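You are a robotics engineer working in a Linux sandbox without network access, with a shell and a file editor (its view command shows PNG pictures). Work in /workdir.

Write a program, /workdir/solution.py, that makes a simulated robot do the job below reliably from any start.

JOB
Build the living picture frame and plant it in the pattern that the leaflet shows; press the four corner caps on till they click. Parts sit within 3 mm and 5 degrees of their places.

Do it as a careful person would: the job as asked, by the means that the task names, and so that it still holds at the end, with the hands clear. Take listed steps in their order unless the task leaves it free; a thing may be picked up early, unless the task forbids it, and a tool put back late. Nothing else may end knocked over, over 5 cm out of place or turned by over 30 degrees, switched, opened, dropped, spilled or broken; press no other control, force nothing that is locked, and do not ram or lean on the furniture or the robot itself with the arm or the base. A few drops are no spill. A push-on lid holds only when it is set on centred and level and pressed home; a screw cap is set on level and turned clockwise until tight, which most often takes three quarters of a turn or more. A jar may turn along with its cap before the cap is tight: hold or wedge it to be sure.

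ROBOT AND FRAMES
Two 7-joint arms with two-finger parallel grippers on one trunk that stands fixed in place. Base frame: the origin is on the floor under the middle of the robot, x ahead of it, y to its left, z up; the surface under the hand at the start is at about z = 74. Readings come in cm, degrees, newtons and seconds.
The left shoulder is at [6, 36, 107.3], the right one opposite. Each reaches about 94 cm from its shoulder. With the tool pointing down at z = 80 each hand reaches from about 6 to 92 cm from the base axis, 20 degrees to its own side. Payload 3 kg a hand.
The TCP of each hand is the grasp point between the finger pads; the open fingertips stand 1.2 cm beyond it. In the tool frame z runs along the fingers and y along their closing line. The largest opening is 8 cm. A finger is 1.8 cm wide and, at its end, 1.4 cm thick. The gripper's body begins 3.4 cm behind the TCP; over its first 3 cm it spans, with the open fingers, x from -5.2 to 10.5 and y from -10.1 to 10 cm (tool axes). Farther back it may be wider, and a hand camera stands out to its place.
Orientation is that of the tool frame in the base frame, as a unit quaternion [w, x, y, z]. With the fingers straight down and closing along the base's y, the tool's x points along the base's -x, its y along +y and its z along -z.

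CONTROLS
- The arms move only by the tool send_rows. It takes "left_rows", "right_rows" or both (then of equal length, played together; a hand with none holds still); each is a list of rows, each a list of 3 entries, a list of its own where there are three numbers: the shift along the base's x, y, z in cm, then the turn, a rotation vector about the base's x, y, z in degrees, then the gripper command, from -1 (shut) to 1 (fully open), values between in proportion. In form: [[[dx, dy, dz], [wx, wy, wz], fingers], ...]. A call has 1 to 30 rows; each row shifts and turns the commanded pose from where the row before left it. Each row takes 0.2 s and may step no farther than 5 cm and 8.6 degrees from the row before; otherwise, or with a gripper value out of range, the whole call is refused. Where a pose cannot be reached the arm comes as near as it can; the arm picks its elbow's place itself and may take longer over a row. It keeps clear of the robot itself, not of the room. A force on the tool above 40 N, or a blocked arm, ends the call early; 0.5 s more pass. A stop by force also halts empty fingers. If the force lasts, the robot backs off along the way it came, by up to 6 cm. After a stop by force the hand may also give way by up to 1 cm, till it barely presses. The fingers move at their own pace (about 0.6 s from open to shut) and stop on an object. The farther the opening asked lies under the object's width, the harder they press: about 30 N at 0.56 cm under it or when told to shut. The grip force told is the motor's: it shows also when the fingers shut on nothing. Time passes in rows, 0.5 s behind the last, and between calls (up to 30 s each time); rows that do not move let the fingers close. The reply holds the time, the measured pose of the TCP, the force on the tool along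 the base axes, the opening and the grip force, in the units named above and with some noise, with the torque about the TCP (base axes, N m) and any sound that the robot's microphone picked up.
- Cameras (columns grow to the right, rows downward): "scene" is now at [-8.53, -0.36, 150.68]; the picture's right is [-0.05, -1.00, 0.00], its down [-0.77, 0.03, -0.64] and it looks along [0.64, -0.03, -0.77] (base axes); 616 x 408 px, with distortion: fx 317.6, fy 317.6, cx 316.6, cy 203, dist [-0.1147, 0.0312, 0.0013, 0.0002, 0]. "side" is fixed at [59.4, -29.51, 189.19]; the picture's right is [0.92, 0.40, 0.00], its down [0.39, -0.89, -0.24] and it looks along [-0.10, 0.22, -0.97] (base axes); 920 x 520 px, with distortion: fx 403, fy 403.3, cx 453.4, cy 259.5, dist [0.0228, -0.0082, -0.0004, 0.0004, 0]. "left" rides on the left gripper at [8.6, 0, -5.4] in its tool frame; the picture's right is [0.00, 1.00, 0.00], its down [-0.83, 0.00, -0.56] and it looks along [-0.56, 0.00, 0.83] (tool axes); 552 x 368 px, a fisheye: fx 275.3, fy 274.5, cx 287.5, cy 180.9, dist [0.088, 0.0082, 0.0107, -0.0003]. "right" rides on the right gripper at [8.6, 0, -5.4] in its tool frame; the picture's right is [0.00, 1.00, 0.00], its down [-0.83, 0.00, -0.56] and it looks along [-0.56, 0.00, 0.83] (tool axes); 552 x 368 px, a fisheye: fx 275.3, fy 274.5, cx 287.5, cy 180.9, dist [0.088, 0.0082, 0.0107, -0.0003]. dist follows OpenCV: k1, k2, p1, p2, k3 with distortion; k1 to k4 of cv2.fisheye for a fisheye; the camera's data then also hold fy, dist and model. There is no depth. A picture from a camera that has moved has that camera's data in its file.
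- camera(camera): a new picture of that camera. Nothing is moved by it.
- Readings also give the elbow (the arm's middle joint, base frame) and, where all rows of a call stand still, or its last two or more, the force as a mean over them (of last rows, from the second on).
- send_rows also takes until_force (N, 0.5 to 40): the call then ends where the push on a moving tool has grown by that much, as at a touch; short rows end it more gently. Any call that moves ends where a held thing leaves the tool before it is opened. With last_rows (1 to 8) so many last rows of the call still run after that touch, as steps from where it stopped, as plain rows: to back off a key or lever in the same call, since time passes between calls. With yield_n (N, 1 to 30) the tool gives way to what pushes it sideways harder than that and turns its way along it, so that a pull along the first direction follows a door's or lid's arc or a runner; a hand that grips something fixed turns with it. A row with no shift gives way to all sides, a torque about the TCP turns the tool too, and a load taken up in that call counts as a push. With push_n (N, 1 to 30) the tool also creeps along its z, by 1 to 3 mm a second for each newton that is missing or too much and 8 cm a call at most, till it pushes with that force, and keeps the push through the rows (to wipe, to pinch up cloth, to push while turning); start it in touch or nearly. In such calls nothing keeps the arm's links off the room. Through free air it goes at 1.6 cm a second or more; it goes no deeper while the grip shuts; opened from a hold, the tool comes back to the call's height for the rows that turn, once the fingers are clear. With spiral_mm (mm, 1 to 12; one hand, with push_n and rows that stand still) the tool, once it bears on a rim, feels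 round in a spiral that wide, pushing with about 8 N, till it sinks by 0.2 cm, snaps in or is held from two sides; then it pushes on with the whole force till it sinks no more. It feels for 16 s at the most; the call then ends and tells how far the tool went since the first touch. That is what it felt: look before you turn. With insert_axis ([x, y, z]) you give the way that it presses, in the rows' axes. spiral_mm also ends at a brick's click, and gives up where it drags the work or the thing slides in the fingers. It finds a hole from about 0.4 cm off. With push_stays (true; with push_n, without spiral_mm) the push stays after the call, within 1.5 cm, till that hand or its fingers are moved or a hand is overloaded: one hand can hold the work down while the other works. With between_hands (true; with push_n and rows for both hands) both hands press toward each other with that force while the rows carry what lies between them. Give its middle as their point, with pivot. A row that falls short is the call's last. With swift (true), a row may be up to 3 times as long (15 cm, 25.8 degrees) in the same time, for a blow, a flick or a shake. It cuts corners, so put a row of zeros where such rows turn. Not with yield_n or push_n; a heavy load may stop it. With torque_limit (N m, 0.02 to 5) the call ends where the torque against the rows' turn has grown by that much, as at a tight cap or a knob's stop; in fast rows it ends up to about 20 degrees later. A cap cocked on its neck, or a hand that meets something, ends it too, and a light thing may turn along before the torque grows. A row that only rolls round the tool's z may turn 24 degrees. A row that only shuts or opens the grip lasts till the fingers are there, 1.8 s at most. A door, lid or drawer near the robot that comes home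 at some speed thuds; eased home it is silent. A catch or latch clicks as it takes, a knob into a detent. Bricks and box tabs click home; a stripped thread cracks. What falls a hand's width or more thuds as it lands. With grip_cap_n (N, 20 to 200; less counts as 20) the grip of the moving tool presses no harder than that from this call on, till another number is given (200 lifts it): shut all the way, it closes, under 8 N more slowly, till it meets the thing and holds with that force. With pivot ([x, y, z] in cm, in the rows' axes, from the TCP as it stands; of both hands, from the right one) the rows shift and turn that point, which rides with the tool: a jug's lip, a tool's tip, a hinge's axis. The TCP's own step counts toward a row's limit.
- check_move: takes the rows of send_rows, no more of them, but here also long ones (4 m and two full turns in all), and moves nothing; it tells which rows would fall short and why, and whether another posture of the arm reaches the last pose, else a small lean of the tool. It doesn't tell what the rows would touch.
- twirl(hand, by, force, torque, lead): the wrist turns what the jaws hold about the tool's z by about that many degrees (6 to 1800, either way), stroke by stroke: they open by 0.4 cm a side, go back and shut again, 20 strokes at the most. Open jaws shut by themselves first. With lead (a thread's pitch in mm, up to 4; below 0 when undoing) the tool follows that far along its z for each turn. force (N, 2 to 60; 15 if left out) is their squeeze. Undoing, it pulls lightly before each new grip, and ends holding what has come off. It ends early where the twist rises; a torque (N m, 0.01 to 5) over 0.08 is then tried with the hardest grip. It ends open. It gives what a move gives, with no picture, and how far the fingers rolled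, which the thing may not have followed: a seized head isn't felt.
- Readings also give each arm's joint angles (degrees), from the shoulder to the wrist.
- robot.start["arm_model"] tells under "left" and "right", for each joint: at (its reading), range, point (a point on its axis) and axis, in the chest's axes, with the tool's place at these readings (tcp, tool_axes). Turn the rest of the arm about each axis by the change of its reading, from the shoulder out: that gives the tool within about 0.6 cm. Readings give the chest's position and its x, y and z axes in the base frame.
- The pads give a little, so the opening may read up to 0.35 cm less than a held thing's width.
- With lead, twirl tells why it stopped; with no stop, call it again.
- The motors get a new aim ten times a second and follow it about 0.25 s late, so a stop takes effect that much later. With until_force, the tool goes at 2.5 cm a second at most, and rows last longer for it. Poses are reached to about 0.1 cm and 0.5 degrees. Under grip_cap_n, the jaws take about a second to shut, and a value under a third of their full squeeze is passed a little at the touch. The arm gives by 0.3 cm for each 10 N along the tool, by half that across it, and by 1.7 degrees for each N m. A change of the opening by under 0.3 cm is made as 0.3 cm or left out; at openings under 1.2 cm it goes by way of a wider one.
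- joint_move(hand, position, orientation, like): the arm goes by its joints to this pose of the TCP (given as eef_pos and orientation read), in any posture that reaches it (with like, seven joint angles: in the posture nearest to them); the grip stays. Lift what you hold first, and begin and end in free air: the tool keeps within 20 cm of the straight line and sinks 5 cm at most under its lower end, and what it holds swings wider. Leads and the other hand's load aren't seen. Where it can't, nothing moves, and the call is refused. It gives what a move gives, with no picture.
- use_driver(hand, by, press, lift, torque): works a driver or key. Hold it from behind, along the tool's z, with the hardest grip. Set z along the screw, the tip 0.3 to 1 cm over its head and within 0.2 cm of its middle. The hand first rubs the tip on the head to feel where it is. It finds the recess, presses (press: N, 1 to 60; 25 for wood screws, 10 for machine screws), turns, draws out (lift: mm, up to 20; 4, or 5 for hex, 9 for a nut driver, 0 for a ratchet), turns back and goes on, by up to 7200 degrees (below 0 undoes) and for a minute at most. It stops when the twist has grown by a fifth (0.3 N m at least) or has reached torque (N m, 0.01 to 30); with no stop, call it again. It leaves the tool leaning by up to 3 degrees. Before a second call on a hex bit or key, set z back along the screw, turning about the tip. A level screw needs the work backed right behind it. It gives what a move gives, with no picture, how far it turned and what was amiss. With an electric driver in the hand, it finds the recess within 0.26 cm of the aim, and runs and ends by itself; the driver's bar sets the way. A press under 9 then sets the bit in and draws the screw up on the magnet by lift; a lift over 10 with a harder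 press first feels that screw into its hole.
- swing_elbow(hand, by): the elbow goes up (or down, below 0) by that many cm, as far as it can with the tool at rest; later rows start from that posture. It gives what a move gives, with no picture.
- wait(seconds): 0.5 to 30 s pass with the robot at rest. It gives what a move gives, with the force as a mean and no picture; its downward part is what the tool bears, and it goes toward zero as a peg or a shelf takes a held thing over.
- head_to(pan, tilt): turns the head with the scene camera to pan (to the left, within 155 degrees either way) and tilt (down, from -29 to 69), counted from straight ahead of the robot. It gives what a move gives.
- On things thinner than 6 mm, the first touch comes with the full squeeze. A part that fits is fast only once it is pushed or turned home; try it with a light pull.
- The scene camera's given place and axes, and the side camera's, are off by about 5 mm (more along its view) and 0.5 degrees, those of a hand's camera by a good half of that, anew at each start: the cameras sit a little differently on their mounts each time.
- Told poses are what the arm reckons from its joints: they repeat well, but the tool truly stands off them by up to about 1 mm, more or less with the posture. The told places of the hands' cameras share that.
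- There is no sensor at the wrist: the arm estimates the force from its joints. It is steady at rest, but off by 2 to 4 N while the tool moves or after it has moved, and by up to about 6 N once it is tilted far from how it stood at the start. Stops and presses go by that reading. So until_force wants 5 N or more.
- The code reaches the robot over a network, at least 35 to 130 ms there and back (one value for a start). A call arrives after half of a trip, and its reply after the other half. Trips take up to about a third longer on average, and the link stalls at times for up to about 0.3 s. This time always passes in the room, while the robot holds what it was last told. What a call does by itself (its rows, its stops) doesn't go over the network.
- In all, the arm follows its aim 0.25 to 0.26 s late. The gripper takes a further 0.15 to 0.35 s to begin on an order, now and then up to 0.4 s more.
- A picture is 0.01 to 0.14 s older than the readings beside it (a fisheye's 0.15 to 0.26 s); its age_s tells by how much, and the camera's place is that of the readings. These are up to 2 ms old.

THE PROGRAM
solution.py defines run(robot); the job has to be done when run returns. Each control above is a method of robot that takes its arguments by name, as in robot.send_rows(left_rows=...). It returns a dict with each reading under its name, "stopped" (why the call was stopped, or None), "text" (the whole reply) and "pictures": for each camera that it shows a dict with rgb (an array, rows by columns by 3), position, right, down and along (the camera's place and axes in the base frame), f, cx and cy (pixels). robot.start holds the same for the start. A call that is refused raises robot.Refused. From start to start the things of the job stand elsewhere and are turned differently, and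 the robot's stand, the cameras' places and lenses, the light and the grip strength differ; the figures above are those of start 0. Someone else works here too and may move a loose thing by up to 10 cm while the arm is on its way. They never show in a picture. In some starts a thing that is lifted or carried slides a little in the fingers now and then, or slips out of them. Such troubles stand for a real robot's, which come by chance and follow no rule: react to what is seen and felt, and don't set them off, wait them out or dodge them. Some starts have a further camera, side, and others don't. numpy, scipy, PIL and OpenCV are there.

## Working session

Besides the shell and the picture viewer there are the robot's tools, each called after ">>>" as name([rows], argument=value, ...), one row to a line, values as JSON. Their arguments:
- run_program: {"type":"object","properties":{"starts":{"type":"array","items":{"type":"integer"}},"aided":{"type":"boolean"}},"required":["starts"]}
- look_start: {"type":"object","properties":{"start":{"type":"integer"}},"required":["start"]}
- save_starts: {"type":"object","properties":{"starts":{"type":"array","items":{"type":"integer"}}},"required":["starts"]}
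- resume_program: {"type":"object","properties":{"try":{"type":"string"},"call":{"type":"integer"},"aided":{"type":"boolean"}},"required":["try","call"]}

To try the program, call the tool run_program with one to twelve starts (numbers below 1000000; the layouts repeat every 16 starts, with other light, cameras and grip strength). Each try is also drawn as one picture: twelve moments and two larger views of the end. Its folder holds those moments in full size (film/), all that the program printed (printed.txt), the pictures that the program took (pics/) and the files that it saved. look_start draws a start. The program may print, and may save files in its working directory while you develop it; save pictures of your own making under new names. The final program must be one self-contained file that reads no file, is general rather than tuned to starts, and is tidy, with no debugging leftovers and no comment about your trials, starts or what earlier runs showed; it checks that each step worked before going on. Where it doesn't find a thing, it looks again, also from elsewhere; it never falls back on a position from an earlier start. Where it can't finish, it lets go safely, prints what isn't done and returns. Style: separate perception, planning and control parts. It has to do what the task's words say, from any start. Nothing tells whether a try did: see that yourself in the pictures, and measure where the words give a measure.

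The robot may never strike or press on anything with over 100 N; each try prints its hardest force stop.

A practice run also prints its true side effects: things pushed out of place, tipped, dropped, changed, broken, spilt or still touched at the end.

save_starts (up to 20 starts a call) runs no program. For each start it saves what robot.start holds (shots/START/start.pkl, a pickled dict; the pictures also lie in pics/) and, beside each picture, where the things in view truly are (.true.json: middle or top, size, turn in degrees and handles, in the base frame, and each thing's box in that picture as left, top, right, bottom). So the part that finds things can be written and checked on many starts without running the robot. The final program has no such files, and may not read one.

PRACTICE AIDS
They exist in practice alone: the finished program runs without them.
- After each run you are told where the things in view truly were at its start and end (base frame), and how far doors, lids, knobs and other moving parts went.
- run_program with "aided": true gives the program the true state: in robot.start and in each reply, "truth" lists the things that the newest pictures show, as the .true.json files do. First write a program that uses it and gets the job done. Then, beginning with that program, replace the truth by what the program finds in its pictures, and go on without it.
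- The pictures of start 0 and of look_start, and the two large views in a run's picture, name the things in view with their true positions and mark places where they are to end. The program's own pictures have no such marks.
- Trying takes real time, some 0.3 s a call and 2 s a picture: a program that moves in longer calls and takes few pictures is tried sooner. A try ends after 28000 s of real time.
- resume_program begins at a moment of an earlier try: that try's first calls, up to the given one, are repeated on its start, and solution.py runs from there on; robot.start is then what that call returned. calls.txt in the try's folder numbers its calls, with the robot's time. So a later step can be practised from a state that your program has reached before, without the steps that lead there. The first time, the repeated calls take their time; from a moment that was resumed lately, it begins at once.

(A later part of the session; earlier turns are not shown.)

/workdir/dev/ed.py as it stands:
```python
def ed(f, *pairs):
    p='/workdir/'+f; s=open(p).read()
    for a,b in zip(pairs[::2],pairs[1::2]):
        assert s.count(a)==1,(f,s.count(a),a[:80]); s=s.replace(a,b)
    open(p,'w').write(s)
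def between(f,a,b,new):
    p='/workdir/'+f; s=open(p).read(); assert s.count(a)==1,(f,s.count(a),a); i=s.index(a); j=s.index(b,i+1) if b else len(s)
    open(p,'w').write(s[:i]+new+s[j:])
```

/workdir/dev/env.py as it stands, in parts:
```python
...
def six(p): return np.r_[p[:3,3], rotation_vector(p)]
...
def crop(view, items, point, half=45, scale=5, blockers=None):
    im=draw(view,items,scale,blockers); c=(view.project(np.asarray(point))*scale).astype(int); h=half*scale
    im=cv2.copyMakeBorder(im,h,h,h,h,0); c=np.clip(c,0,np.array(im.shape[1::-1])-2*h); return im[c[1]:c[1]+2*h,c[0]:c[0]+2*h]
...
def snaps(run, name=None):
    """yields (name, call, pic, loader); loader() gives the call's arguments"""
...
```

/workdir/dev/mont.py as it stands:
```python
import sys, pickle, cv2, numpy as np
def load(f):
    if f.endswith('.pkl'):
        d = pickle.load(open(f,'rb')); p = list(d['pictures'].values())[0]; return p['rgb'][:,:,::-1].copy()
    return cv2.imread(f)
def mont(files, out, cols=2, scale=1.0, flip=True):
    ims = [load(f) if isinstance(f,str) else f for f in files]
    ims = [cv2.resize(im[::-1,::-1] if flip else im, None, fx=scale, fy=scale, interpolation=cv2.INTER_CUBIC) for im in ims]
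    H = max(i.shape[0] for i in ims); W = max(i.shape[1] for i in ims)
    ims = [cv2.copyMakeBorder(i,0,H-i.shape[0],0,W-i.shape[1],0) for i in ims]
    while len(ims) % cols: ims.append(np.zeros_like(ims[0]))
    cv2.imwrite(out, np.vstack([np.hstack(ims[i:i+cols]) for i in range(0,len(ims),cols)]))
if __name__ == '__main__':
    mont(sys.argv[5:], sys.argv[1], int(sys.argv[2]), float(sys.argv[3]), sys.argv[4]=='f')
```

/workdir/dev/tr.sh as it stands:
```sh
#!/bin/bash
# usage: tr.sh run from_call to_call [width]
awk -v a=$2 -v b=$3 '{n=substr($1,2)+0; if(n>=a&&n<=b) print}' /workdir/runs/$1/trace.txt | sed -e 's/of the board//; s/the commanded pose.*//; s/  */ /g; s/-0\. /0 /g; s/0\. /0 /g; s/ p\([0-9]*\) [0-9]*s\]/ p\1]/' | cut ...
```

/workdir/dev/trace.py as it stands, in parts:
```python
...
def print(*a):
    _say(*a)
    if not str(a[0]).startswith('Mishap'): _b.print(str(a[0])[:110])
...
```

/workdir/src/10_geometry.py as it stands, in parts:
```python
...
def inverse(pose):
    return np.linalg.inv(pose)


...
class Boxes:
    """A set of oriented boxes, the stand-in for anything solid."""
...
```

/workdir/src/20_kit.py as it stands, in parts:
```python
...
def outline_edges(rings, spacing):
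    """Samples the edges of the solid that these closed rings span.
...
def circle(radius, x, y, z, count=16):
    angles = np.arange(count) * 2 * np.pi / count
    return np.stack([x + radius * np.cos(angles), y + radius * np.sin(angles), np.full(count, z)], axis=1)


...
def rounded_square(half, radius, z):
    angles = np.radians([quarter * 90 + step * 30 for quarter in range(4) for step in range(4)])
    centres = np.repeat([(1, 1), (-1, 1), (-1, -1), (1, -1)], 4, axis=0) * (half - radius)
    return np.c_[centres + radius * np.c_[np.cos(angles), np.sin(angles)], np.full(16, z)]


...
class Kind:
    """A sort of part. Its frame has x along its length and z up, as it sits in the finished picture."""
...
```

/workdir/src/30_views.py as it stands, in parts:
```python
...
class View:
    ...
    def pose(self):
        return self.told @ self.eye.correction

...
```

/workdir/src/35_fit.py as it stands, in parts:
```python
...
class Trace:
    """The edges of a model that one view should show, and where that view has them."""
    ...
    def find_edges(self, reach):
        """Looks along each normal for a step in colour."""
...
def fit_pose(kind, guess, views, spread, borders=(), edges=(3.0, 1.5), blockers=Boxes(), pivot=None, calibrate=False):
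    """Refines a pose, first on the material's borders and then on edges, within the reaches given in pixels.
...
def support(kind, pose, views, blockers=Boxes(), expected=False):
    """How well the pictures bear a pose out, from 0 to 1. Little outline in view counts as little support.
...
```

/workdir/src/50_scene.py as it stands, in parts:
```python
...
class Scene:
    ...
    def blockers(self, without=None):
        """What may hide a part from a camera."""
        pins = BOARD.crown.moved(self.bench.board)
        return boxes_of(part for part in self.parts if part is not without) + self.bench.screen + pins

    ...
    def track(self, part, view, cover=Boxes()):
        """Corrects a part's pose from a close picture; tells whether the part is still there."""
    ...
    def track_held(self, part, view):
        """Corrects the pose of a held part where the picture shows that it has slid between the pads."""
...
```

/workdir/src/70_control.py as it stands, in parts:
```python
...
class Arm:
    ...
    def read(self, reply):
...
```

```bash
cd /workdir; python3 dev/judge.py 011 013; dev/tr.sh 013_start2 150 175 170; dev/tr.sh 013_start2 245 265; dev/tr.sh 013_start2 325 395 190
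```

```text
011_start0 489s long frame(2) 0.05 2.00 0.00 6.00|short frame(2) 0.11 2.10 0.00 6.00|long div(1) 15.40 0.80 0.00 0.00|short div(3) 36.99 1.20 0.00 0.00|plug(8) 36.47 1.20 44.00 0.00
011_start1 894s long frame(2) 0.06 0.00 0.00 0.00|short frame(2) 0.09 0.00 0.00 0.00|long div(1) 0.06 0.00 0.00 0.00|short div(3) 0.09 0.00 0.00 0.00|plug(8) 0.34 0.10 1.00 0.00
011_start10 1629s long frame(2) 0.11 0.00 0.00 0.00|short frame(2) 0.08 0.00 0.00 0.00|long div(1) 0.13 0.00 0.00 0.00|short div(3) 20.94 1.20 2.00 0.00|plug(8) 37.19 1.20 40.00 0.00
011_start12 1187s long frame(2) 0.07 0.00 0.00 0.00|short frame(2) 0.17 0.00 0.00 0.00|long div(1) 15.99 0.80 1.00 0.00|short div(3) 37.58 1.20 1.00 0.00|plug(8) 32.78 1.20 30.00 0.00
011_start4 853s long frame(2) 0.06 0.00 0.00 0.00|short frame(2) 0.09 0.00 1.00 0.00|long div(1) 0.06 0.00 0.00 0.00|short div(3) 0.09 0.00 1.00 0.00|plug(8) 0.23 0.10 1.00 0.00
011_start7 670s long frame(2) 16.74 0.00 0.00 0.00|short frame(2) 7.26 1.20 0.00 0.00|long div(1) 24.42 0.80 0.00 0.00|short div(3) 23.55 1.20 0.00 0.00|plug(8) 51.63 1.20 43.00 0.00
013_start15 796s long frame(2) 12.79 72.00 0.00 13.00|short frame(2) 10.15 77.10 35.00 90.00|long div(1) 27.20 2.30 1.00 90.00|short div(3) 53.12 1.20 7.00 0.00|plug(8) 65.07 1.50 40.00 20.00
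013_start2 1079s long frame(2) 0.10 0.00 0.00 0.00|short frame(2) 0.07 0.00 1.00 0.00|long div(1) 0.03 0.00 0.00 0.00|short div(3) 0.13 0.00 0.00 0.00|plug(8) 0.20 0.10 1.00 0.00
013_start3 302s long frame(2) 4.01 0.00 0.00 0.00|short frame(2) 11.83 13.00 0.00 45.00|long div(1) 13.11 0.80 0.00 0.00|short div(3) 38.90 1.20 0.00 0.00|plug(8) 35.68 1.60 44.00 15.00
[157 p34] search 2.1s dropped ['short side [81.1, -36.4, 76.9] t0'] new ['short side [65.3, -33.0, 75.9] t90', 'short side [81.1, -36.4, 76.9] t0'] missing [] MB 277
[157 p34] PLAN 0.3s short side [81.1, -36.4, 76.9] t0 -> short side at x 0.0, y 12.3 r c0.9 o4.2 k0 g[-1.6, 0.0, 0.9] yaw -72>-0 tilt 10>10
[160 p35] track True [-0.02 -0.06 0 0 -0.05 -0.17] sup 0.96
[165 p35] hold 1.96
[170 p36] held [ 0.06 -0.01 -0.01 -0.03 0.04 -0.1 ] sup 0.73
[170 p36] board [-0.01 -0.02 0.04] 0.82 [0.03 0.02 0.03]
[173 p36] lined [-0.02 -0.01] [-0.07 0.05 0.17]
[174 p36] rise -0.01 [-0.03 -0.04] F [-0.6 0.4 0.6]
[246 p47] track True [ 0.02 -0.05 0 0 -0.01 2.65] sup 0.86
[251 p47] hold 1.72
[256 p48] held [-0.29 0 0.16 0.08 1.39 0.09] sup 0.81
[256 p48] board [ 0 -0.02 -0.03] 0.78 [ 0.04 -0.01 0.26]
[259 p48] lined [0 -0.01] [-0.01 0.04 -0.14]
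[261 p48] spiral stopped in row 4 (right hand): it sank and bears again, or is held from two sides; 
[261 p48] !! ['heard: snap'] stopped in row 4 (right hand): it sank and bears again, or is held from two sides; 
[261 p48] rise -0.17 [0.16 0.12] F [-0.7 -0.1 1.3]
[264 p48] PLAN 1.6s cap [61.4, -26.7, 75.6] t0 -> cap at x -6.4, y 12.2 r c0.9 o4.0 k0 g[-0.0, -0.0, 0.8] yaw 5>45 tilt 0>0
[325 p53] !! [] stopped in row 5 (left hand): the held thing left the tool; 
[325 p53] Mishap: the long divider slipped out of the fingers.
[341 p57] board [0 0 -0.] 0.83 [ 0.06 -0.04 0.23]
[341 p57] among 3.5s [0.03 0.06 0.19]
[341 p57] search 0.9s dropped [] new [] missing ['long divider'] MB 277
[374 p67] search 3.4s dropped [] new ['long divider [46.6, 6.2, 76.8] t0'] missing [] MB 277
[374 p67] PLAN 0.5s long divider [46.6, 6.2, 76.8] t0 -> long divider at x 0.0, y 0.0 l c0.6 o3.0 k0 g[3.5, -0.0, 0.9] yaw -90>-90 tilt 0>0
[378 p68] track True [ 0.03 0.06 0.01 -0.02 0.08 0.18] sup 0.85
[383 p68] hold 0.76
[388 p69] held [-0.02 0 0 0.02 0.05 -0.01] sup 0.70
[388 p69] board [-0.03 -0.04 0 ] 0.81 [0.08 0.03 0.42]
[391 p69] lined [0.07 0.05] [ 0.01 -0.03 -0.02]
[393 p69] spiral None ["left joints allow a turn about the tool's z of: [180.0, -150.0]", 'the left tool went since the first touch: [-0.66, -0.46, -0.41]']
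[393 p69] rise -0.04 [-0.66 -0.46] F [ 7.8 -2.7 8.3]
```

```bash
cd /workdir; cat > dev/plugerr.py <<'EOF'
import sys,re; sys.path.insert(0,'/workdir/dev')
import pickle, glob, numpy as np
np.set_printoptions(precision=2, suppress=True, linewidth=200)
def log(run):
    f=open(run+'/log.pkl','rb'); L=[]
    while True:
        try: L.append(pickle.load(f))
        except EOFError: return L
E=[]
for run in sorted(sum((glob.glob(f'/workdir/runs/{a}*') for a in sys.argv[1:] if a!='v'),[])):
    L=log(run); T=L[-1][2].get('truth')
    if not T: continue
    T=T['things'] if isinstance(T,dict) else T
    by=lambda n:[t for t in T if n in t['name']]
    sides=by('frame side'); c=np.mean([t['centre'] for t in sides],0)
    tr=open(run+'/trace.txt').read(); 
    if 'built and planted' not in tr: continue
    yaw=float(re.findall(r'board .*\[(.*?)\]\n',tr)[-1].split()[-1])
    R=np.array([[np.cos(np.radians(yaw)),np.sin(np.radians(yaw))],[-np.sin(np.radians(yaw)),np.cos(np.radians(yaw))]])
    for blk in tr.split('PLAN')[1:]:
        m=re.match(r'.*plug \[.*?t(\d+) -> \w+ plug at x (\S+), y (\S+) of the board (.*)',blk)
        if not m or 'examine True' not in blk: continue
        s=np.array([float(m[2]),float(m[3])]); t=min(by('plug'),key=lambda t:np.linalg.norm(R@(np.array(t['centre'])-c)[:2]-s))
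        e=R@(np.array(t['centre'])-c)[:2]-s; E.append(e)
        g=lambda k:re.sub(' +',' ',re.findall(k+r' (.*)',blk)[-1])
        if 'v' in sys.argv: print(run[14:],s,e,'t'+m[1],m[4][0],m[4].split('yaw')[1],'| held',g('held')[:38],'| ex',g('examine')[7:26])
E=np.array(E); print(len(E),'mean',E.mean(0),'sd',E.std(0),'largest',np.sort(np.linalg.norm(E,axis=1))[-6:])
EOF
python3 dev/plugerr.py 011 013 v
```

```text
Traceback (most recent call last):
  File "/workdir/dev/plugerr.py", line 18, in <module>
    yaw=float(re.findall(r'board .*\[(.*?)\]\n',tr)[-1].split()[-1])
              ~~~~~~~~~~~~~~~~~~~~~~~~~~~~~~~~~~~~~^^^^
IndexError: list index out of range
```

```bash
cd /workdir; python3 - <<'EOF'
import sys; sys.path.insert(0,'dev')
from ed import ed
ed('dev/plugerr.py',"yaw=float(re.findall(r'board .*\\[(.*?)\\]\\n',tr)[-1].split()[-1])","yaw=float((re.findall(r'\\]   board .*\\[(.*?)\\]\\n',tr) or ['0'])[-1].split()[-1])")
EOF
python3 dev/plugerr.py 011 013 v
```

```text
011_start1 [2.9 8.7] [0.23 0.15] t0 l  55>0 tilt 0>0 | held [-0.2 0. -0.08 0.05 2.59 0.06] sup 0.6 | ex [-0.01 0.06 -0. ] [
011_start1 [2.9 2.9] [ 0.13 -0.05] t0 l  27>0 tilt 0>0 | held [-0.09 -0. -0.02 0.01 -0.04 0. ] sup 0 | ex [ 0.09 -0.02 -0. ] 
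011_start1 [ 2.9 -2.9] [0.03 0.05] t0 l  -39>0 tilt 0>0 | held [-0.04 -0.01 -0. 0.01 -0.15 0.02] sup  | ex [ 0.07 -0.02 -0. ] 
011_start1 [ 2.9 -8.7] [ 0.03 -0.05] t0 l  -1>0 tilt 0>0 | held [-0.05 -0. -0.02 0.01 -0.03 0.04] sup  | ex [ 0.04 -0.06 -0. ] 
011_start1 [-2.9  8.7] [0.23 0.25] t0 l  -86>0 tilt 0>0 | held [-0.01 -0. -0.17 -0.02 2.46 -0.01] sup | ex [-0. -0.06 0. ] [0.
011_start1 [-2.9  2.9] [-0.07  0.05] t0 l  -45>0 tilt 0>0 | held [ 0.09 0. -0.19 -0.03 -3.47 -0.01] sup | ex [ 0. -0.02 -0. ] [0
011_start1 [-2.9 -2.9] [0.13 0.05] t0 l  -9>0 tilt 0>0 | held [ 0.13 0. -0.16 -0.02 -1.32 -0.06] sup | ex [-0. -0. -0.] [0. 0
011_start1 [-2.9 -8.7] [ 0.13 -0.05] t0 l  -76>0 tilt 0>0 | held [-0.05 0. -0.17 0.04 1.73 -0.04] sup 0 | ex [ 0. -0.07 0. ] [0.
011_start4 [2.9 8.7] [ 0.03 -0.05] t0 l  17>-0 tilt 0>0 | held [-0.04 -0. -0.02 0.01 -0.09 -0. ] sup  | ex [ 0.17 -0.05 0. ] [
011_start4 [2.9 2.9] [ 0.13 -0.05] t0 l  -24>-0 tilt 0>0 | held [-0.1 -0.01 -0.13 0.1 3.05 -0.02] sup  | ex [ 0.04 -0.06 0. ] [
011_start4 [ 2.9 -2.9] [ 0.13 -0.05] t0 l  0>-0 tilt 0>0 | held [-0.08 -0.01 -0.14 0.05 3.49 -0.04] su | ex [ 0.18 -0.04 0. ] [
011_start4 [ 2.9 -8.7] [ 0.13 -0.05] t0 l  32>-0 tilt 0>0 | held [-0.07 -0.01 -0.16 0.02 3.57 0.01] sup | ex [0.16 0.02 0. ] [0.
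011_start4 [-2.9  8.7] [ 0.23 -0.05] t12 l  -60>-0 tilt 12>0 | held [-0.07 -0.01 -0.08 0.09 2.53 -0.03] su | ex [ 0. 0. -0.] [0. 0.
011_start4 [-2.9  2.9] [0.02 0.05] t0 l  -1>-0 tilt 10>10 | held [ 0. 0. 0. -0.03 -0.71 0.01] sup 0.69 | ex [ 0.03 0.06 -0. ] [
011_start4 [-2.9 -2.9] [ 0.02 -0.05] t0 l  -0>-0 tilt 0>0 | held [-0.03 -0. -0.02 0.02 -0.11 -0.02] sup | ex [-0.01 0.02 -0. ] [
011_start4 [-2.9 -8.7] [-0.07  0.05] t0 l  -71>-0 tilt 0>0 | held [ 0.03 -0. 0. 0.01 -0.44 -0. ] sup 0.6 | ex [-0.01 0.08 -0. ] [
013_start2 [2.9 8.7] [ 0.19 -0.  ] t0 l  -51>-0 tilt 0>0 | held [-0.07 0. -0.29 0.04 1.36 -0.04] sup 0 | ex [-0. -0.02 -0. ] [0
013_start2 [2.9 2.9] [ 0.08 -0.  ] t0 l  -0>-0 tilt 0>0 | held [-0.06 0. 0.03 -0. -0. -0.02] sup 0.63 | ex [-0.03 -0.03 -0. ] 
013_start2 [ 2.9 -2.9] [-0.03 -0.1 ] t0 l  36>-0 tilt 0>0 | held [-0.04 0. 0.02 0.05 -0.18 0. ] sup 0.6 | ex [ 0.01 -0.06 -0. ] 
013_start2 [ 2.9 -8.7] [ 0.16 -0.1 ] t0 l  -20>-0 tilt 0>0 | held [-0.05 0. -0.21 -0.06 2.78 -0.02] sup  | ex [-0.04 -0.01 -0. ] 
013_start2 [-2.9  8.7] [0.09 0.  ] t16 l  86>-0 tilt 16>0 | held [-0.01 -0.01 0.01 0.05 -0.3 -0.04] sup | ex [ 0. 0.09 -0. ] [0.
013_start2 [-2.9  2.9] [-0.02  0.  ] t0 l  20>-0 tilt 0>0 | held [-0.06 0. 0.01 -0.02 -0.26 0.03] sup 0 | ex [ 0.02 0.03 -0. ] [
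013_start2 [-2.9 -2.9] [-0.03  0.  ] t0 l  -15>-0 tilt 0>0 | held [ 0. -0. 0.01 -0. -0.17 -0.03] sup 0.5 | ex [ 0.03 0.07 -0. ] [
013_start2 [-2.9 -8.7] [-0.04  0.  ] t0 l  49>-0 tilt 0>0 | held [-0. 0. -0. 0.01 -0.17 0.05] sup 0.67 | ex [ 0.02 -0.03 -0. ] 
24 mean [ 0.07 -0.  ] sd [0.09 0.08] largest [0.13 0.19 0.19 0.23 0.27 0.34]
```

```bash
cd /workdir; cat > dev/slides.py <<'EOF'
import sys,re; sys.path.insert(0,'/workdir/dev')
import pickle, glob, numpy as np
from scipy.spatial.transform import Rotation
np.set_printoptions(precision=2, suppress=True, linewidth=200)
def log(run):
    f=open(run+'/log.pkl','rb'); L=[]
    while True:
        try: L.append(pickle.load(f))
        except EOFError: return L
def tool(r,h):
    T=np.eye(4); T[:3,:3]=Rotation.from_quat(np.roll(r[h+'_orientation'],-1)).as_matrix(); T[:3,3]=r[h+'_eef_pos']; return T
def near(r,T,name):
    t=r.get('truth'); t=t['things'] if isinstance(t,dict) else t
    t=[x for x in t if name in x['name'].replace('frame ','')]
    return min(t,key=lambda x:np.linalg.norm(np.array(x['centre'])-T[:3,3])) if t else None
N=0
for run in sorted(sum((glob.glob(f'/workdir/runs/{a}*') for a in sys.argv[1:]),[])):
    L=log(run); ref=None
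    for l in open(run+'/trace.txt'):
        m=re.match(r'\[(\d+) p(\d+) \d+s\] +(\S+) (.*)',l)
        if not m: continue
        n=int(m[1])
        if m[3]=='PLAN': kind=re.sub(r'^\S+ (.*?) \[.*',r'\1',m[4]); ref=None
        if m[3]=='track': nt=n; h=L[n][1]['camera']
        if m[3]=='hold' and kind!='cap':
            T=tool(L[n][2],h); t=near(L[nt][2],T,kind); ref=None if t is None else (np.linalg.inv(T)@np.r_[t['centre'],1])[:3]; t0=t and t['tilt']
        if m[3]=='held' and ref is not None and L[n][1]['camera']==h:
            T=tool(L[n-1][2],h); t=near(L[n][2],T,kind); d=(np.linalg.inv(T)@np.r_[t['centre'],1])[:3]-ref; ref=None; N+=1
            if max(abs(d[0]),abs(d[2]))>0.15 or t['tilt']>1: print(run[14:],n,'p'+m[2],kind,d[[0,2]],'tilt',t0,t['tilt'],'| fit',re.sub(' +',' ',m[4]))
print(N)
EOF
python3 dev/slides.py 011 013
```

```text
011_start0 140 p31 short side [-0.01  1.51] tilt 0 0 | fit [ 0.04 0.02 1.47 -0. 0.06 0.18] sup 0.67
013_start15 173 p35 short side [-0.11 -0.28] tilt 0 1 | fit [-0.02 -0.01 -0.06 0.02 1.13 -0.23] sup 0.61
013_start15 336 p72 short side [0.91 1.15] tilt 1 35 | fit [-0. 0. 0. -0. 0. -0.] sup 0.18
013_start2 195 p40 short side [0.04 0.02] tilt 90 45 | fit [ 0.02 -0.01 -0.02 -0.04 0.18 -0.03] sup 0.91
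013_start3 164 p35 short side [-0.02  0.  ] tilt 90 45 | fit [-0.02 0. 0.01 -0.03 0.34 -0.18] sup 0.88
62
```

```bash
cd /workdir; cat > dev/t10.py <<'EOF'
from env import *
ims=[]
for n,c,p,load in snaps('013_start2','track_held'):
    s,part,v=load()
    if part.kind in (PLUG,CAP):
        before=part.pose; s.track_held(part,v); d=six(inverse(v.tool)@part.pose@inverse(before)@v.tool)
        print(c,p,part.kind.name,d,'%.2f %.2f'%(support(part.kind,before,[v],expected=True),support(part.kind,part.pose,[v],expected=True)))
        if np.abs(d[:3]).max()>0.12:
            h=75 if part.kind is PLUG else 37; sc=3 if part.kind is PLUG else 6
            ims+= [cv2.resize(crop(v,it,before[:3,3],h,sc),(440,440)) for it in ([],[(part.kind,before)],[(part.kind,part.pose)])]
cv2.imwrite('/tmp/a.png',np.vstack([np.hstack(ims[i:i+3]) for i in range(0,len(ims),3)]))
EOF
cd dev; python3 t10.py
```

```text
235 46 cap [-0.01  0.   -0.03  0.02 -3.22 -0.03] 0.67 0.84
256 48 cap [-0.29 -0.    0.16  0.08  1.39  0.09] 0.66 0.81
278 50 cap [-0.11 -0.01  0.03  0.09  0.36  0.02] 0.65 0.80
303 52 cap [-0.02 -0.01  0.03  0.16 -6.56  0.04] 0.62 0.80
505 87 plug [-0.07  0.   -0.29  0.04  1.36 -0.04] 0.42 0.65
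527 90 plug [-0.06  0.    0.03 -0.   -0.   -0.02] 0.55 0.63
549 93 plug [-0.04  0.    0.02  0.05 -0.18  0.  ] 0.58 0.62
573 96 plug [-0.05  0.   -0.21 -0.06  2.78 -0.02] 0.48 0.65
596 99 plug [-0.01 -0.01  0.01  0.05 -0.3  -0.04] 0.49 0.53
642 107 plug [-0.06  0.    0.01 -0.02 -0.26  0.03] 0.53 0.66
664 110 plug [ 0.   -0.    0.01 -0.   -0.17 -0.03] 0.55 0.55
687 113 plug [-0.    0.   -0.    0.01 -0.17  0.05] 0.67 0.67
```

View /tmp/a.png

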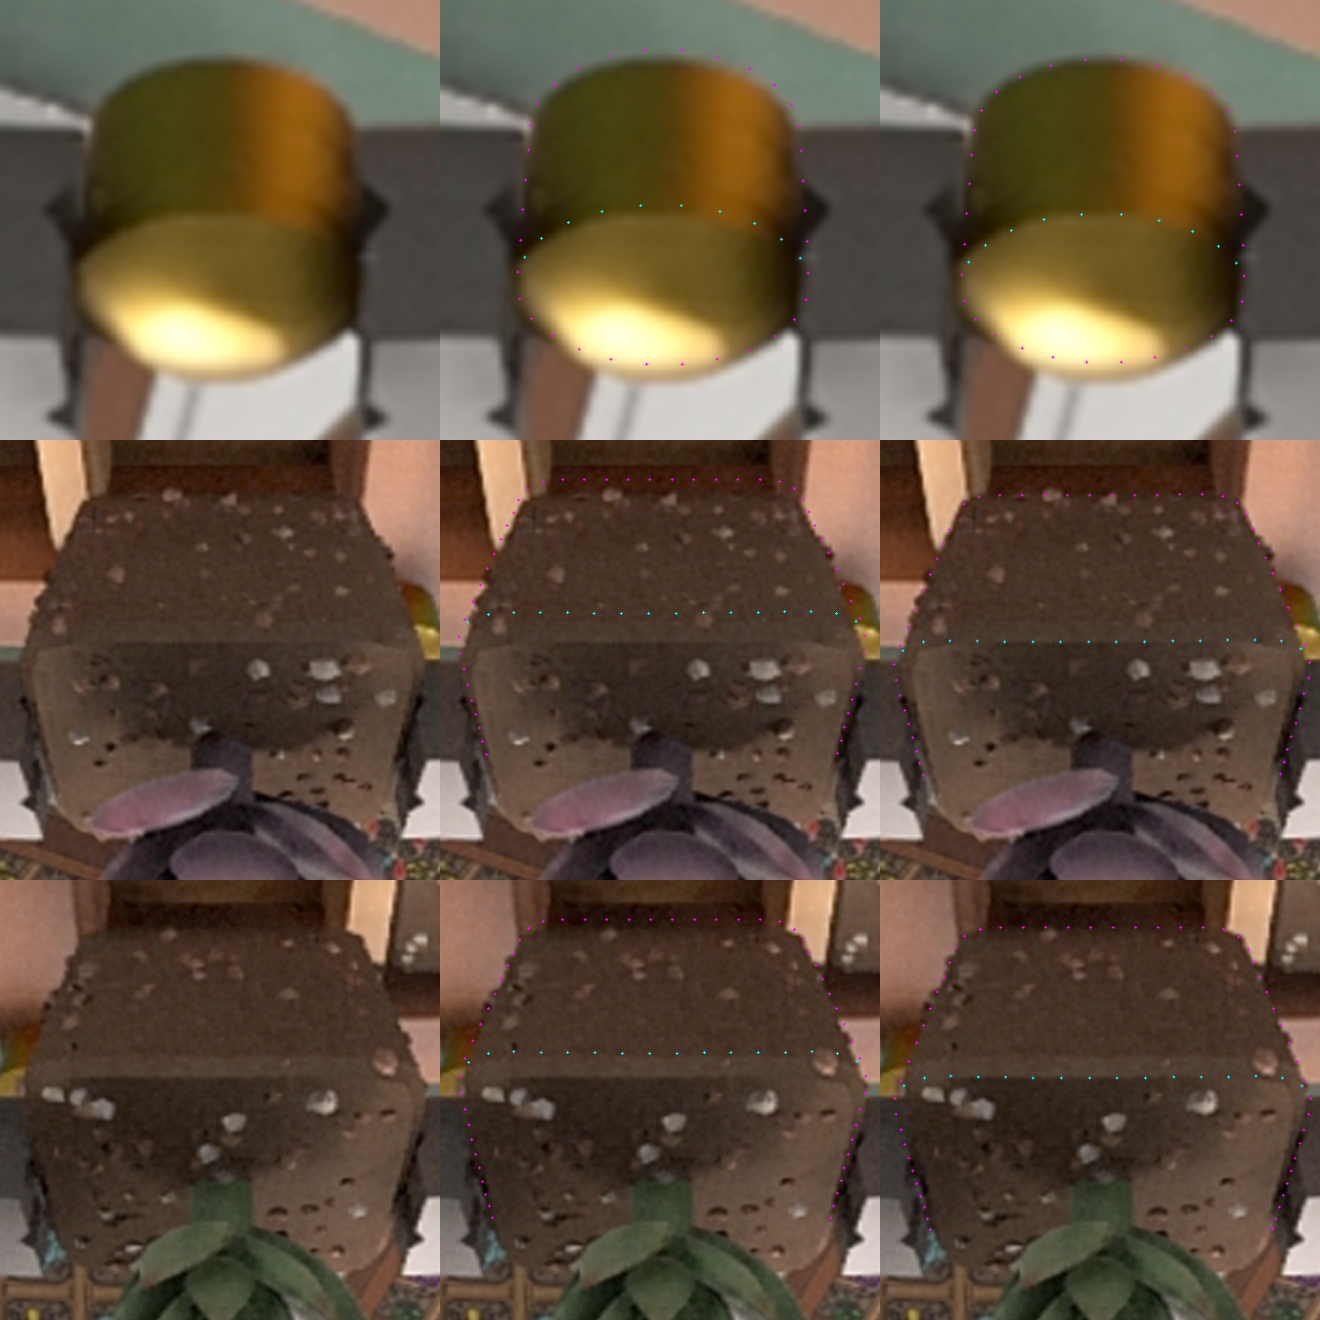

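```bash
cd /workdir; cat > dev/t11.py <<'EOF'
from env import *
from scipy.optimize import minimize
which=sys.argv[1]; K0=PLUG if which=='plug' else CAP
data=[]
for run in ('013_start2',):
  for n,c,p,load in snaps(run):
    if n not in('track','track_held'): continue
    s,part,v=load()[:3]
    if part.kind is not K0: continue
    if n=='track':
        s.track(part,v)
        if part.tilt<2: data.append((n,part.pose,v,s.blockers(part).near(part.place,20)))
    else: data.append((n,part.pose,v,Boxes()))
print(len(data))
def model(q):
    if which=='plug':
        a,ra,b,rb,z1,c,rc,z2,a0,z0=q
        e=outline_edges([rounded_square(*r) for r in ((a,ra,-1.5),(b,rb,z1),(c,rc,z2))],0.3)
    else:
        r,z1,h,r2=q
        e=outline_edges([circle(r,0,0,-0.7,24),circle(r,0,0,z1,24)]+[circle(r*r2*np.cos(t),0,0,z1+h*np.sin(t),24) for t in np.radians([35,60,80])],0.25)
    return Kind('x',K0.materials,1,e,K0.body,(),0,K0.symmetry,0,K0.crown)
def cost(q,show=False):
    k=model(q); tot=[]; D=[]
    for n,pose,v,bl in data:
        p=fit_pose(k,pose,[v],(0.1,0.1,0.01,.1,.1,1) if n=='track' else (0.06,0.02,0.02,0.4,0.8,0.4),(),(4,2),bl,pivot=None if n=='track' else v.tool)
        t=Trace(k,p,v,bl); t.find_edges(4); w=t.weights/t.trust
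        tot.append((w*np.exp(-0.5*(t.offsets/1.0)**2)).mean()); D.append(six(inverse(v.tool)@p@inverse(pose)@v.tool))
    if show: print(np.array(tot)); print(np.array(D)[[d[0]!='track' for d in data]])
    return -np.mean(tot)
q=np.array([1.93,0.5,2.27,0.55,1.25,2.12,0.5,1.5,0,0]) if which=='plug' else np.array([0.9,0.35,0.45,1.0])
best=cost(q); print(best)
for step in (0.08,0.04,0.02,0.02,0.01):
    for i in range(8 if which=='plug' else 3):
        for sgn in (1,-1):
            while True:
                r=q.copy(); r[i]+=sgn*step*(2.5 if which=='plug' and i in(1,3,6) else 1); c=cost(r)
                if c<best-1e-4: best,q=c,r
                else: break
    print(step,best,q.round(3).tolist(),flush=True)
cost(q,True); k=model(q)
h,sc=(75,3) if which=='plug' else (37,6)
ims=[cv2.resize(crop(v,[(k,fit_pose(k,pose,[v],(0.06,0.06,0.02,.4,.4,.4),(),(4,2),bl))],pose[:3,3],h if n!='track' else int(h*.8),sc),(400,400)) for n,pose,v,bl in data[:6]]
cv2.imwrite(f'/tmp/{which}.png',np.vstack([np.hstack(ims[:3]),np.hstack(ims[3:])]))
EOF
cd dev; (python3 t11.py plug > /tmp/o1.txt 2>&1 & python3 t11.py cap > /tmp/o2.txt 2>&1; wait); cat /tmp/o1.txt /tmp/o2.txt; grep -h "hold" ../runs/013_start2/trace.txt | awk '{print $5}' | tr '\n' ' '
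```

```text
16
-0.5435828245068983
0.08 -0.636637027974857 [2.01, 0.5, 2.27, 0.55, 1.25, 2.2, 0.7, 1.5, 0.0, 0.0]
0.04 -0.650835519505047 [2.01, 0.5, 2.27, 0.55, 1.29, 2.2, 0.8, 1.5, 0.0, 0.0]
0.02 -0.6557899961917388 [1.99, 0.45, 2.27, 0.55, 1.31, 2.2, 0.8, 1.5, 0.0, 0.0]
0.02 -0.6557899961917388 [1.99, 0.45, 2.27, 0.55, 1.31, 2.2, 0.8, 1.5, 0.0, 0.0]
0.01 -0.6616354952674603 [1.98, 0.45, 2.27, 0.525, 1.31, 2.2, 0.8, 1.49, 0.0, 0.0]
[0.78 0.47 0.8  0.53 0.73 0.54 0.73 0.53 0.48 0.83 0.78 0.66 0.81 0.53 0.81 0.57]
[[-0.07  0.   -0.   -0.04 -0.06 -0.01]
 [-0.03  0.    0.   -0.01 -0.17 -0.02]
 [-0.06  0.    0.    0.05  0.22  0.01]
 [-0.03 -0.   -0.    0.01 -0.21  0.03]
 [-0.01 -0.    0.    0.04 -0.48 -0.04]
 [-0.03  0.    0.    0.01 -0.44 -0.02]
 [ 0.01 -0.    0.    0.01 -0.44 -0.03]
 [-0.    0.    0.    0.01 -0.38  0.01]]
8
-0.7737715166201036
0.08 -0.8061502441557247 [0.9, 0.43, 0.45, 1.0]
0.04 -0.8166745491264717 [0.9, 0.39, 0.45, 1.0]
0.02 -0.8257009140870785 [0.9, 0.41, 0.43, 1.0]
0.02 -0.8331872247000272 [0.88, 0.41, 0.45, 1.0]
0.01 -0.8391937842032371 [0.89, 0.41, 0.45, 1.0]
[0.91 0.76 0.85 0.75 0.89 0.81 0.91 0.84]
[[-0.03 -0.   -0.   -0.   -0.04 -0.01]
 [-0.03 -0.   -0.    0.01 -0.05  0.  ]
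 [-0.03 -0.   -0.    0.03 -0.07  0.  ]
 [-0.02 -0.   -0.    0.02 -0.08  0.  ]]
2.00 2.00 1.96 1.96 3.96 1.96 1.68 1.72 1.72 1.72 0.76 0.76 0.76 0.76 0.76 4.48 4.48 4.48 4.48 4.48 4.48 4.48 4.48 4.48 
```

```bash
cd /workdir; python3 -c "
import cv2,numpy as np
a=cv2.imread('/tmp/plug.png'); b=cv2.imread('/tmp/cap.png'); cv2.imwrite('/tmp/a.png',np.vstack([a,b[:400]]))"
```

```text
(no output)
```

View /tmp/a.png

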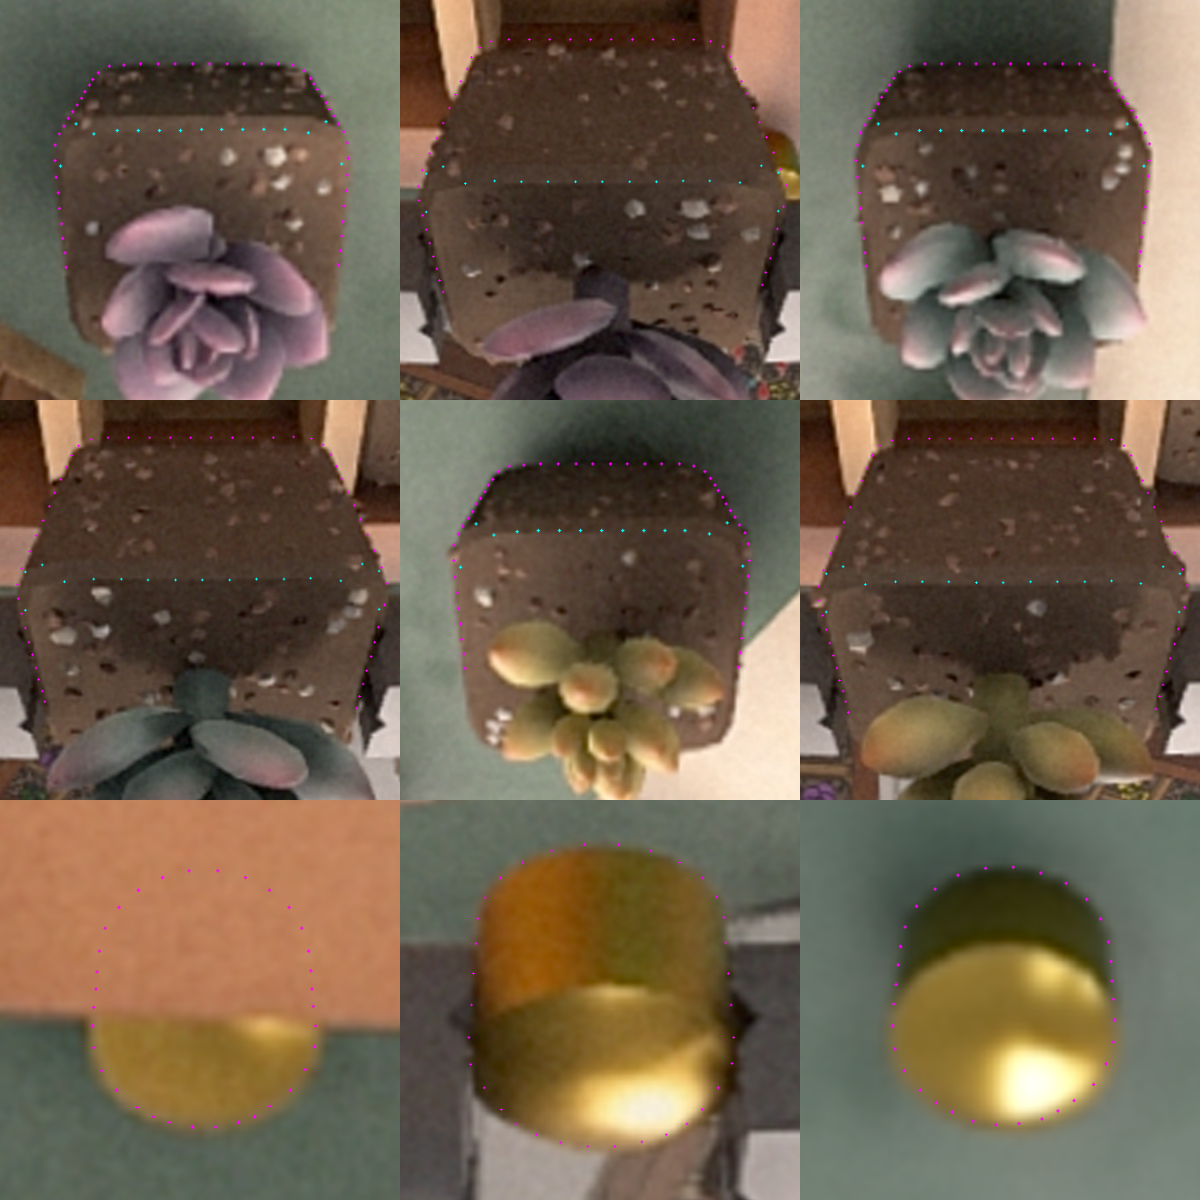

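```bash
cd /workdir; python3 - <<'EOF'
import sys; sys.path.insert(0,'dev')
from ed import ed
ed('dev/t11.py',"((a,ra,-1.5),(b,rb,z1),(c,rc,z2))","((a0,ra,-1.5),(a,ra,z0),(b,rb,z1),(c,rc,z2))",
"[circle(r*r2*np.cos(t),0,0,z1+h*np.sin(t),24) for t in np.radians([35,60,80])]","[circle(0.62,0,0,r2,24),circle(0.25,0,0,h,24)]",
"np.array([1.93,0.5,2.27,0.55,1.25,2.12,0.5,1.5,0,0])","np.array([2.0,0.5,2.27,0.55,1.3,2.18,0.55,1.5,1.85,-1.3])",
"np.array([0.9,0.35,0.45,1.0])","np.array([0.89,0.41,0.82,0.68])","8 if which=='plug' else 3","10 if which=='plug' else 4","(0.08,0.04,0.02,0.02,0.01)","(0.04,0.02,0.02,0.01)")
EOF
cd dev; (python3 t11.py plug > /tmp/o1.txt 2>&1 & python3 t11.py cap > /tmp/o2.txt 2>&1; wait); cat /tmp/o1.txt /tmp/o2.txt
```

```text
16
-0.6112746382913938
0.04 -0.6761835010900512 [2.04, 0.6, 2.27, 0.55, 1.26, 2.18, 0.65, 1.5, 1.85, -1.34]
0.02 -0.6836201139559073 [2.04, 0.55, 2.27, 0.6, 1.26, 2.18, 0.7, 1.5, 1.85, -1.32]
0.02 -0.6836201139559073 [2.04, 0.55, 2.27, 0.6, 1.26, 2.18, 0.7, 1.5, 1.85, -1.32]
0.01 -0.6837660392535642 [2.04, 0.55, 2.27, 0.625, 1.26, 2.18, 0.7, 1.5, 1.85, -1.32]
[0.75 0.62 0.79 0.62 0.7  0.73 0.71 0.66 0.5  0.81 0.77 0.72 0.77 0.48 0.78 0.53]
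[[-0.08  0.   -0.   -0.04 -0.36 -0.01]
 [-0.02  0.    0.01  0.01 -0.35 -0.  ]
 [-0.06 -0.    0.    0.02 -0.15 -0.02]
 [-0.03 -0.    0.    0.03 -0.42  0.01]
 [-0.   -0.    0.    0.02 -0.37  0.  ]
 [-0.01 -0.    0.    0.02 -0.28 -0.02]
 [ 0.02  0.    0.01  0.04 -0.41  0.01]
 [ 0.02 -0.    0.    0.04 -0.12 -0.  ]]
8
-0.7326679667707614
0.04 -0.8291804271026813 [0.89, 0.53, 0.82, 0.68]
0.02 -0.8291804271026813 [0.89, 0.53, 0.82, 0.68]
0.02 -0.8291804271026813 [0.89, 0.53, 0.82, 0.68]
0.01 -0.8358070057972007 [0.88, 0.53, 0.82, 0.68]
[0.95 0.76 0.86 0.78 0.89 0.77 0.9  0.77]
[[-0.02 -0.   -0.    0.02 -0.13 -0.  ]
 [-0.02 -0.   -0.    0.01 -0.04 -0.  ]
 [-0.02 -0.   -0.    0.01 -0.16  0.  ]
 [-0.02 -0.   -0.    0.02 -0.15  0.  ]]
```

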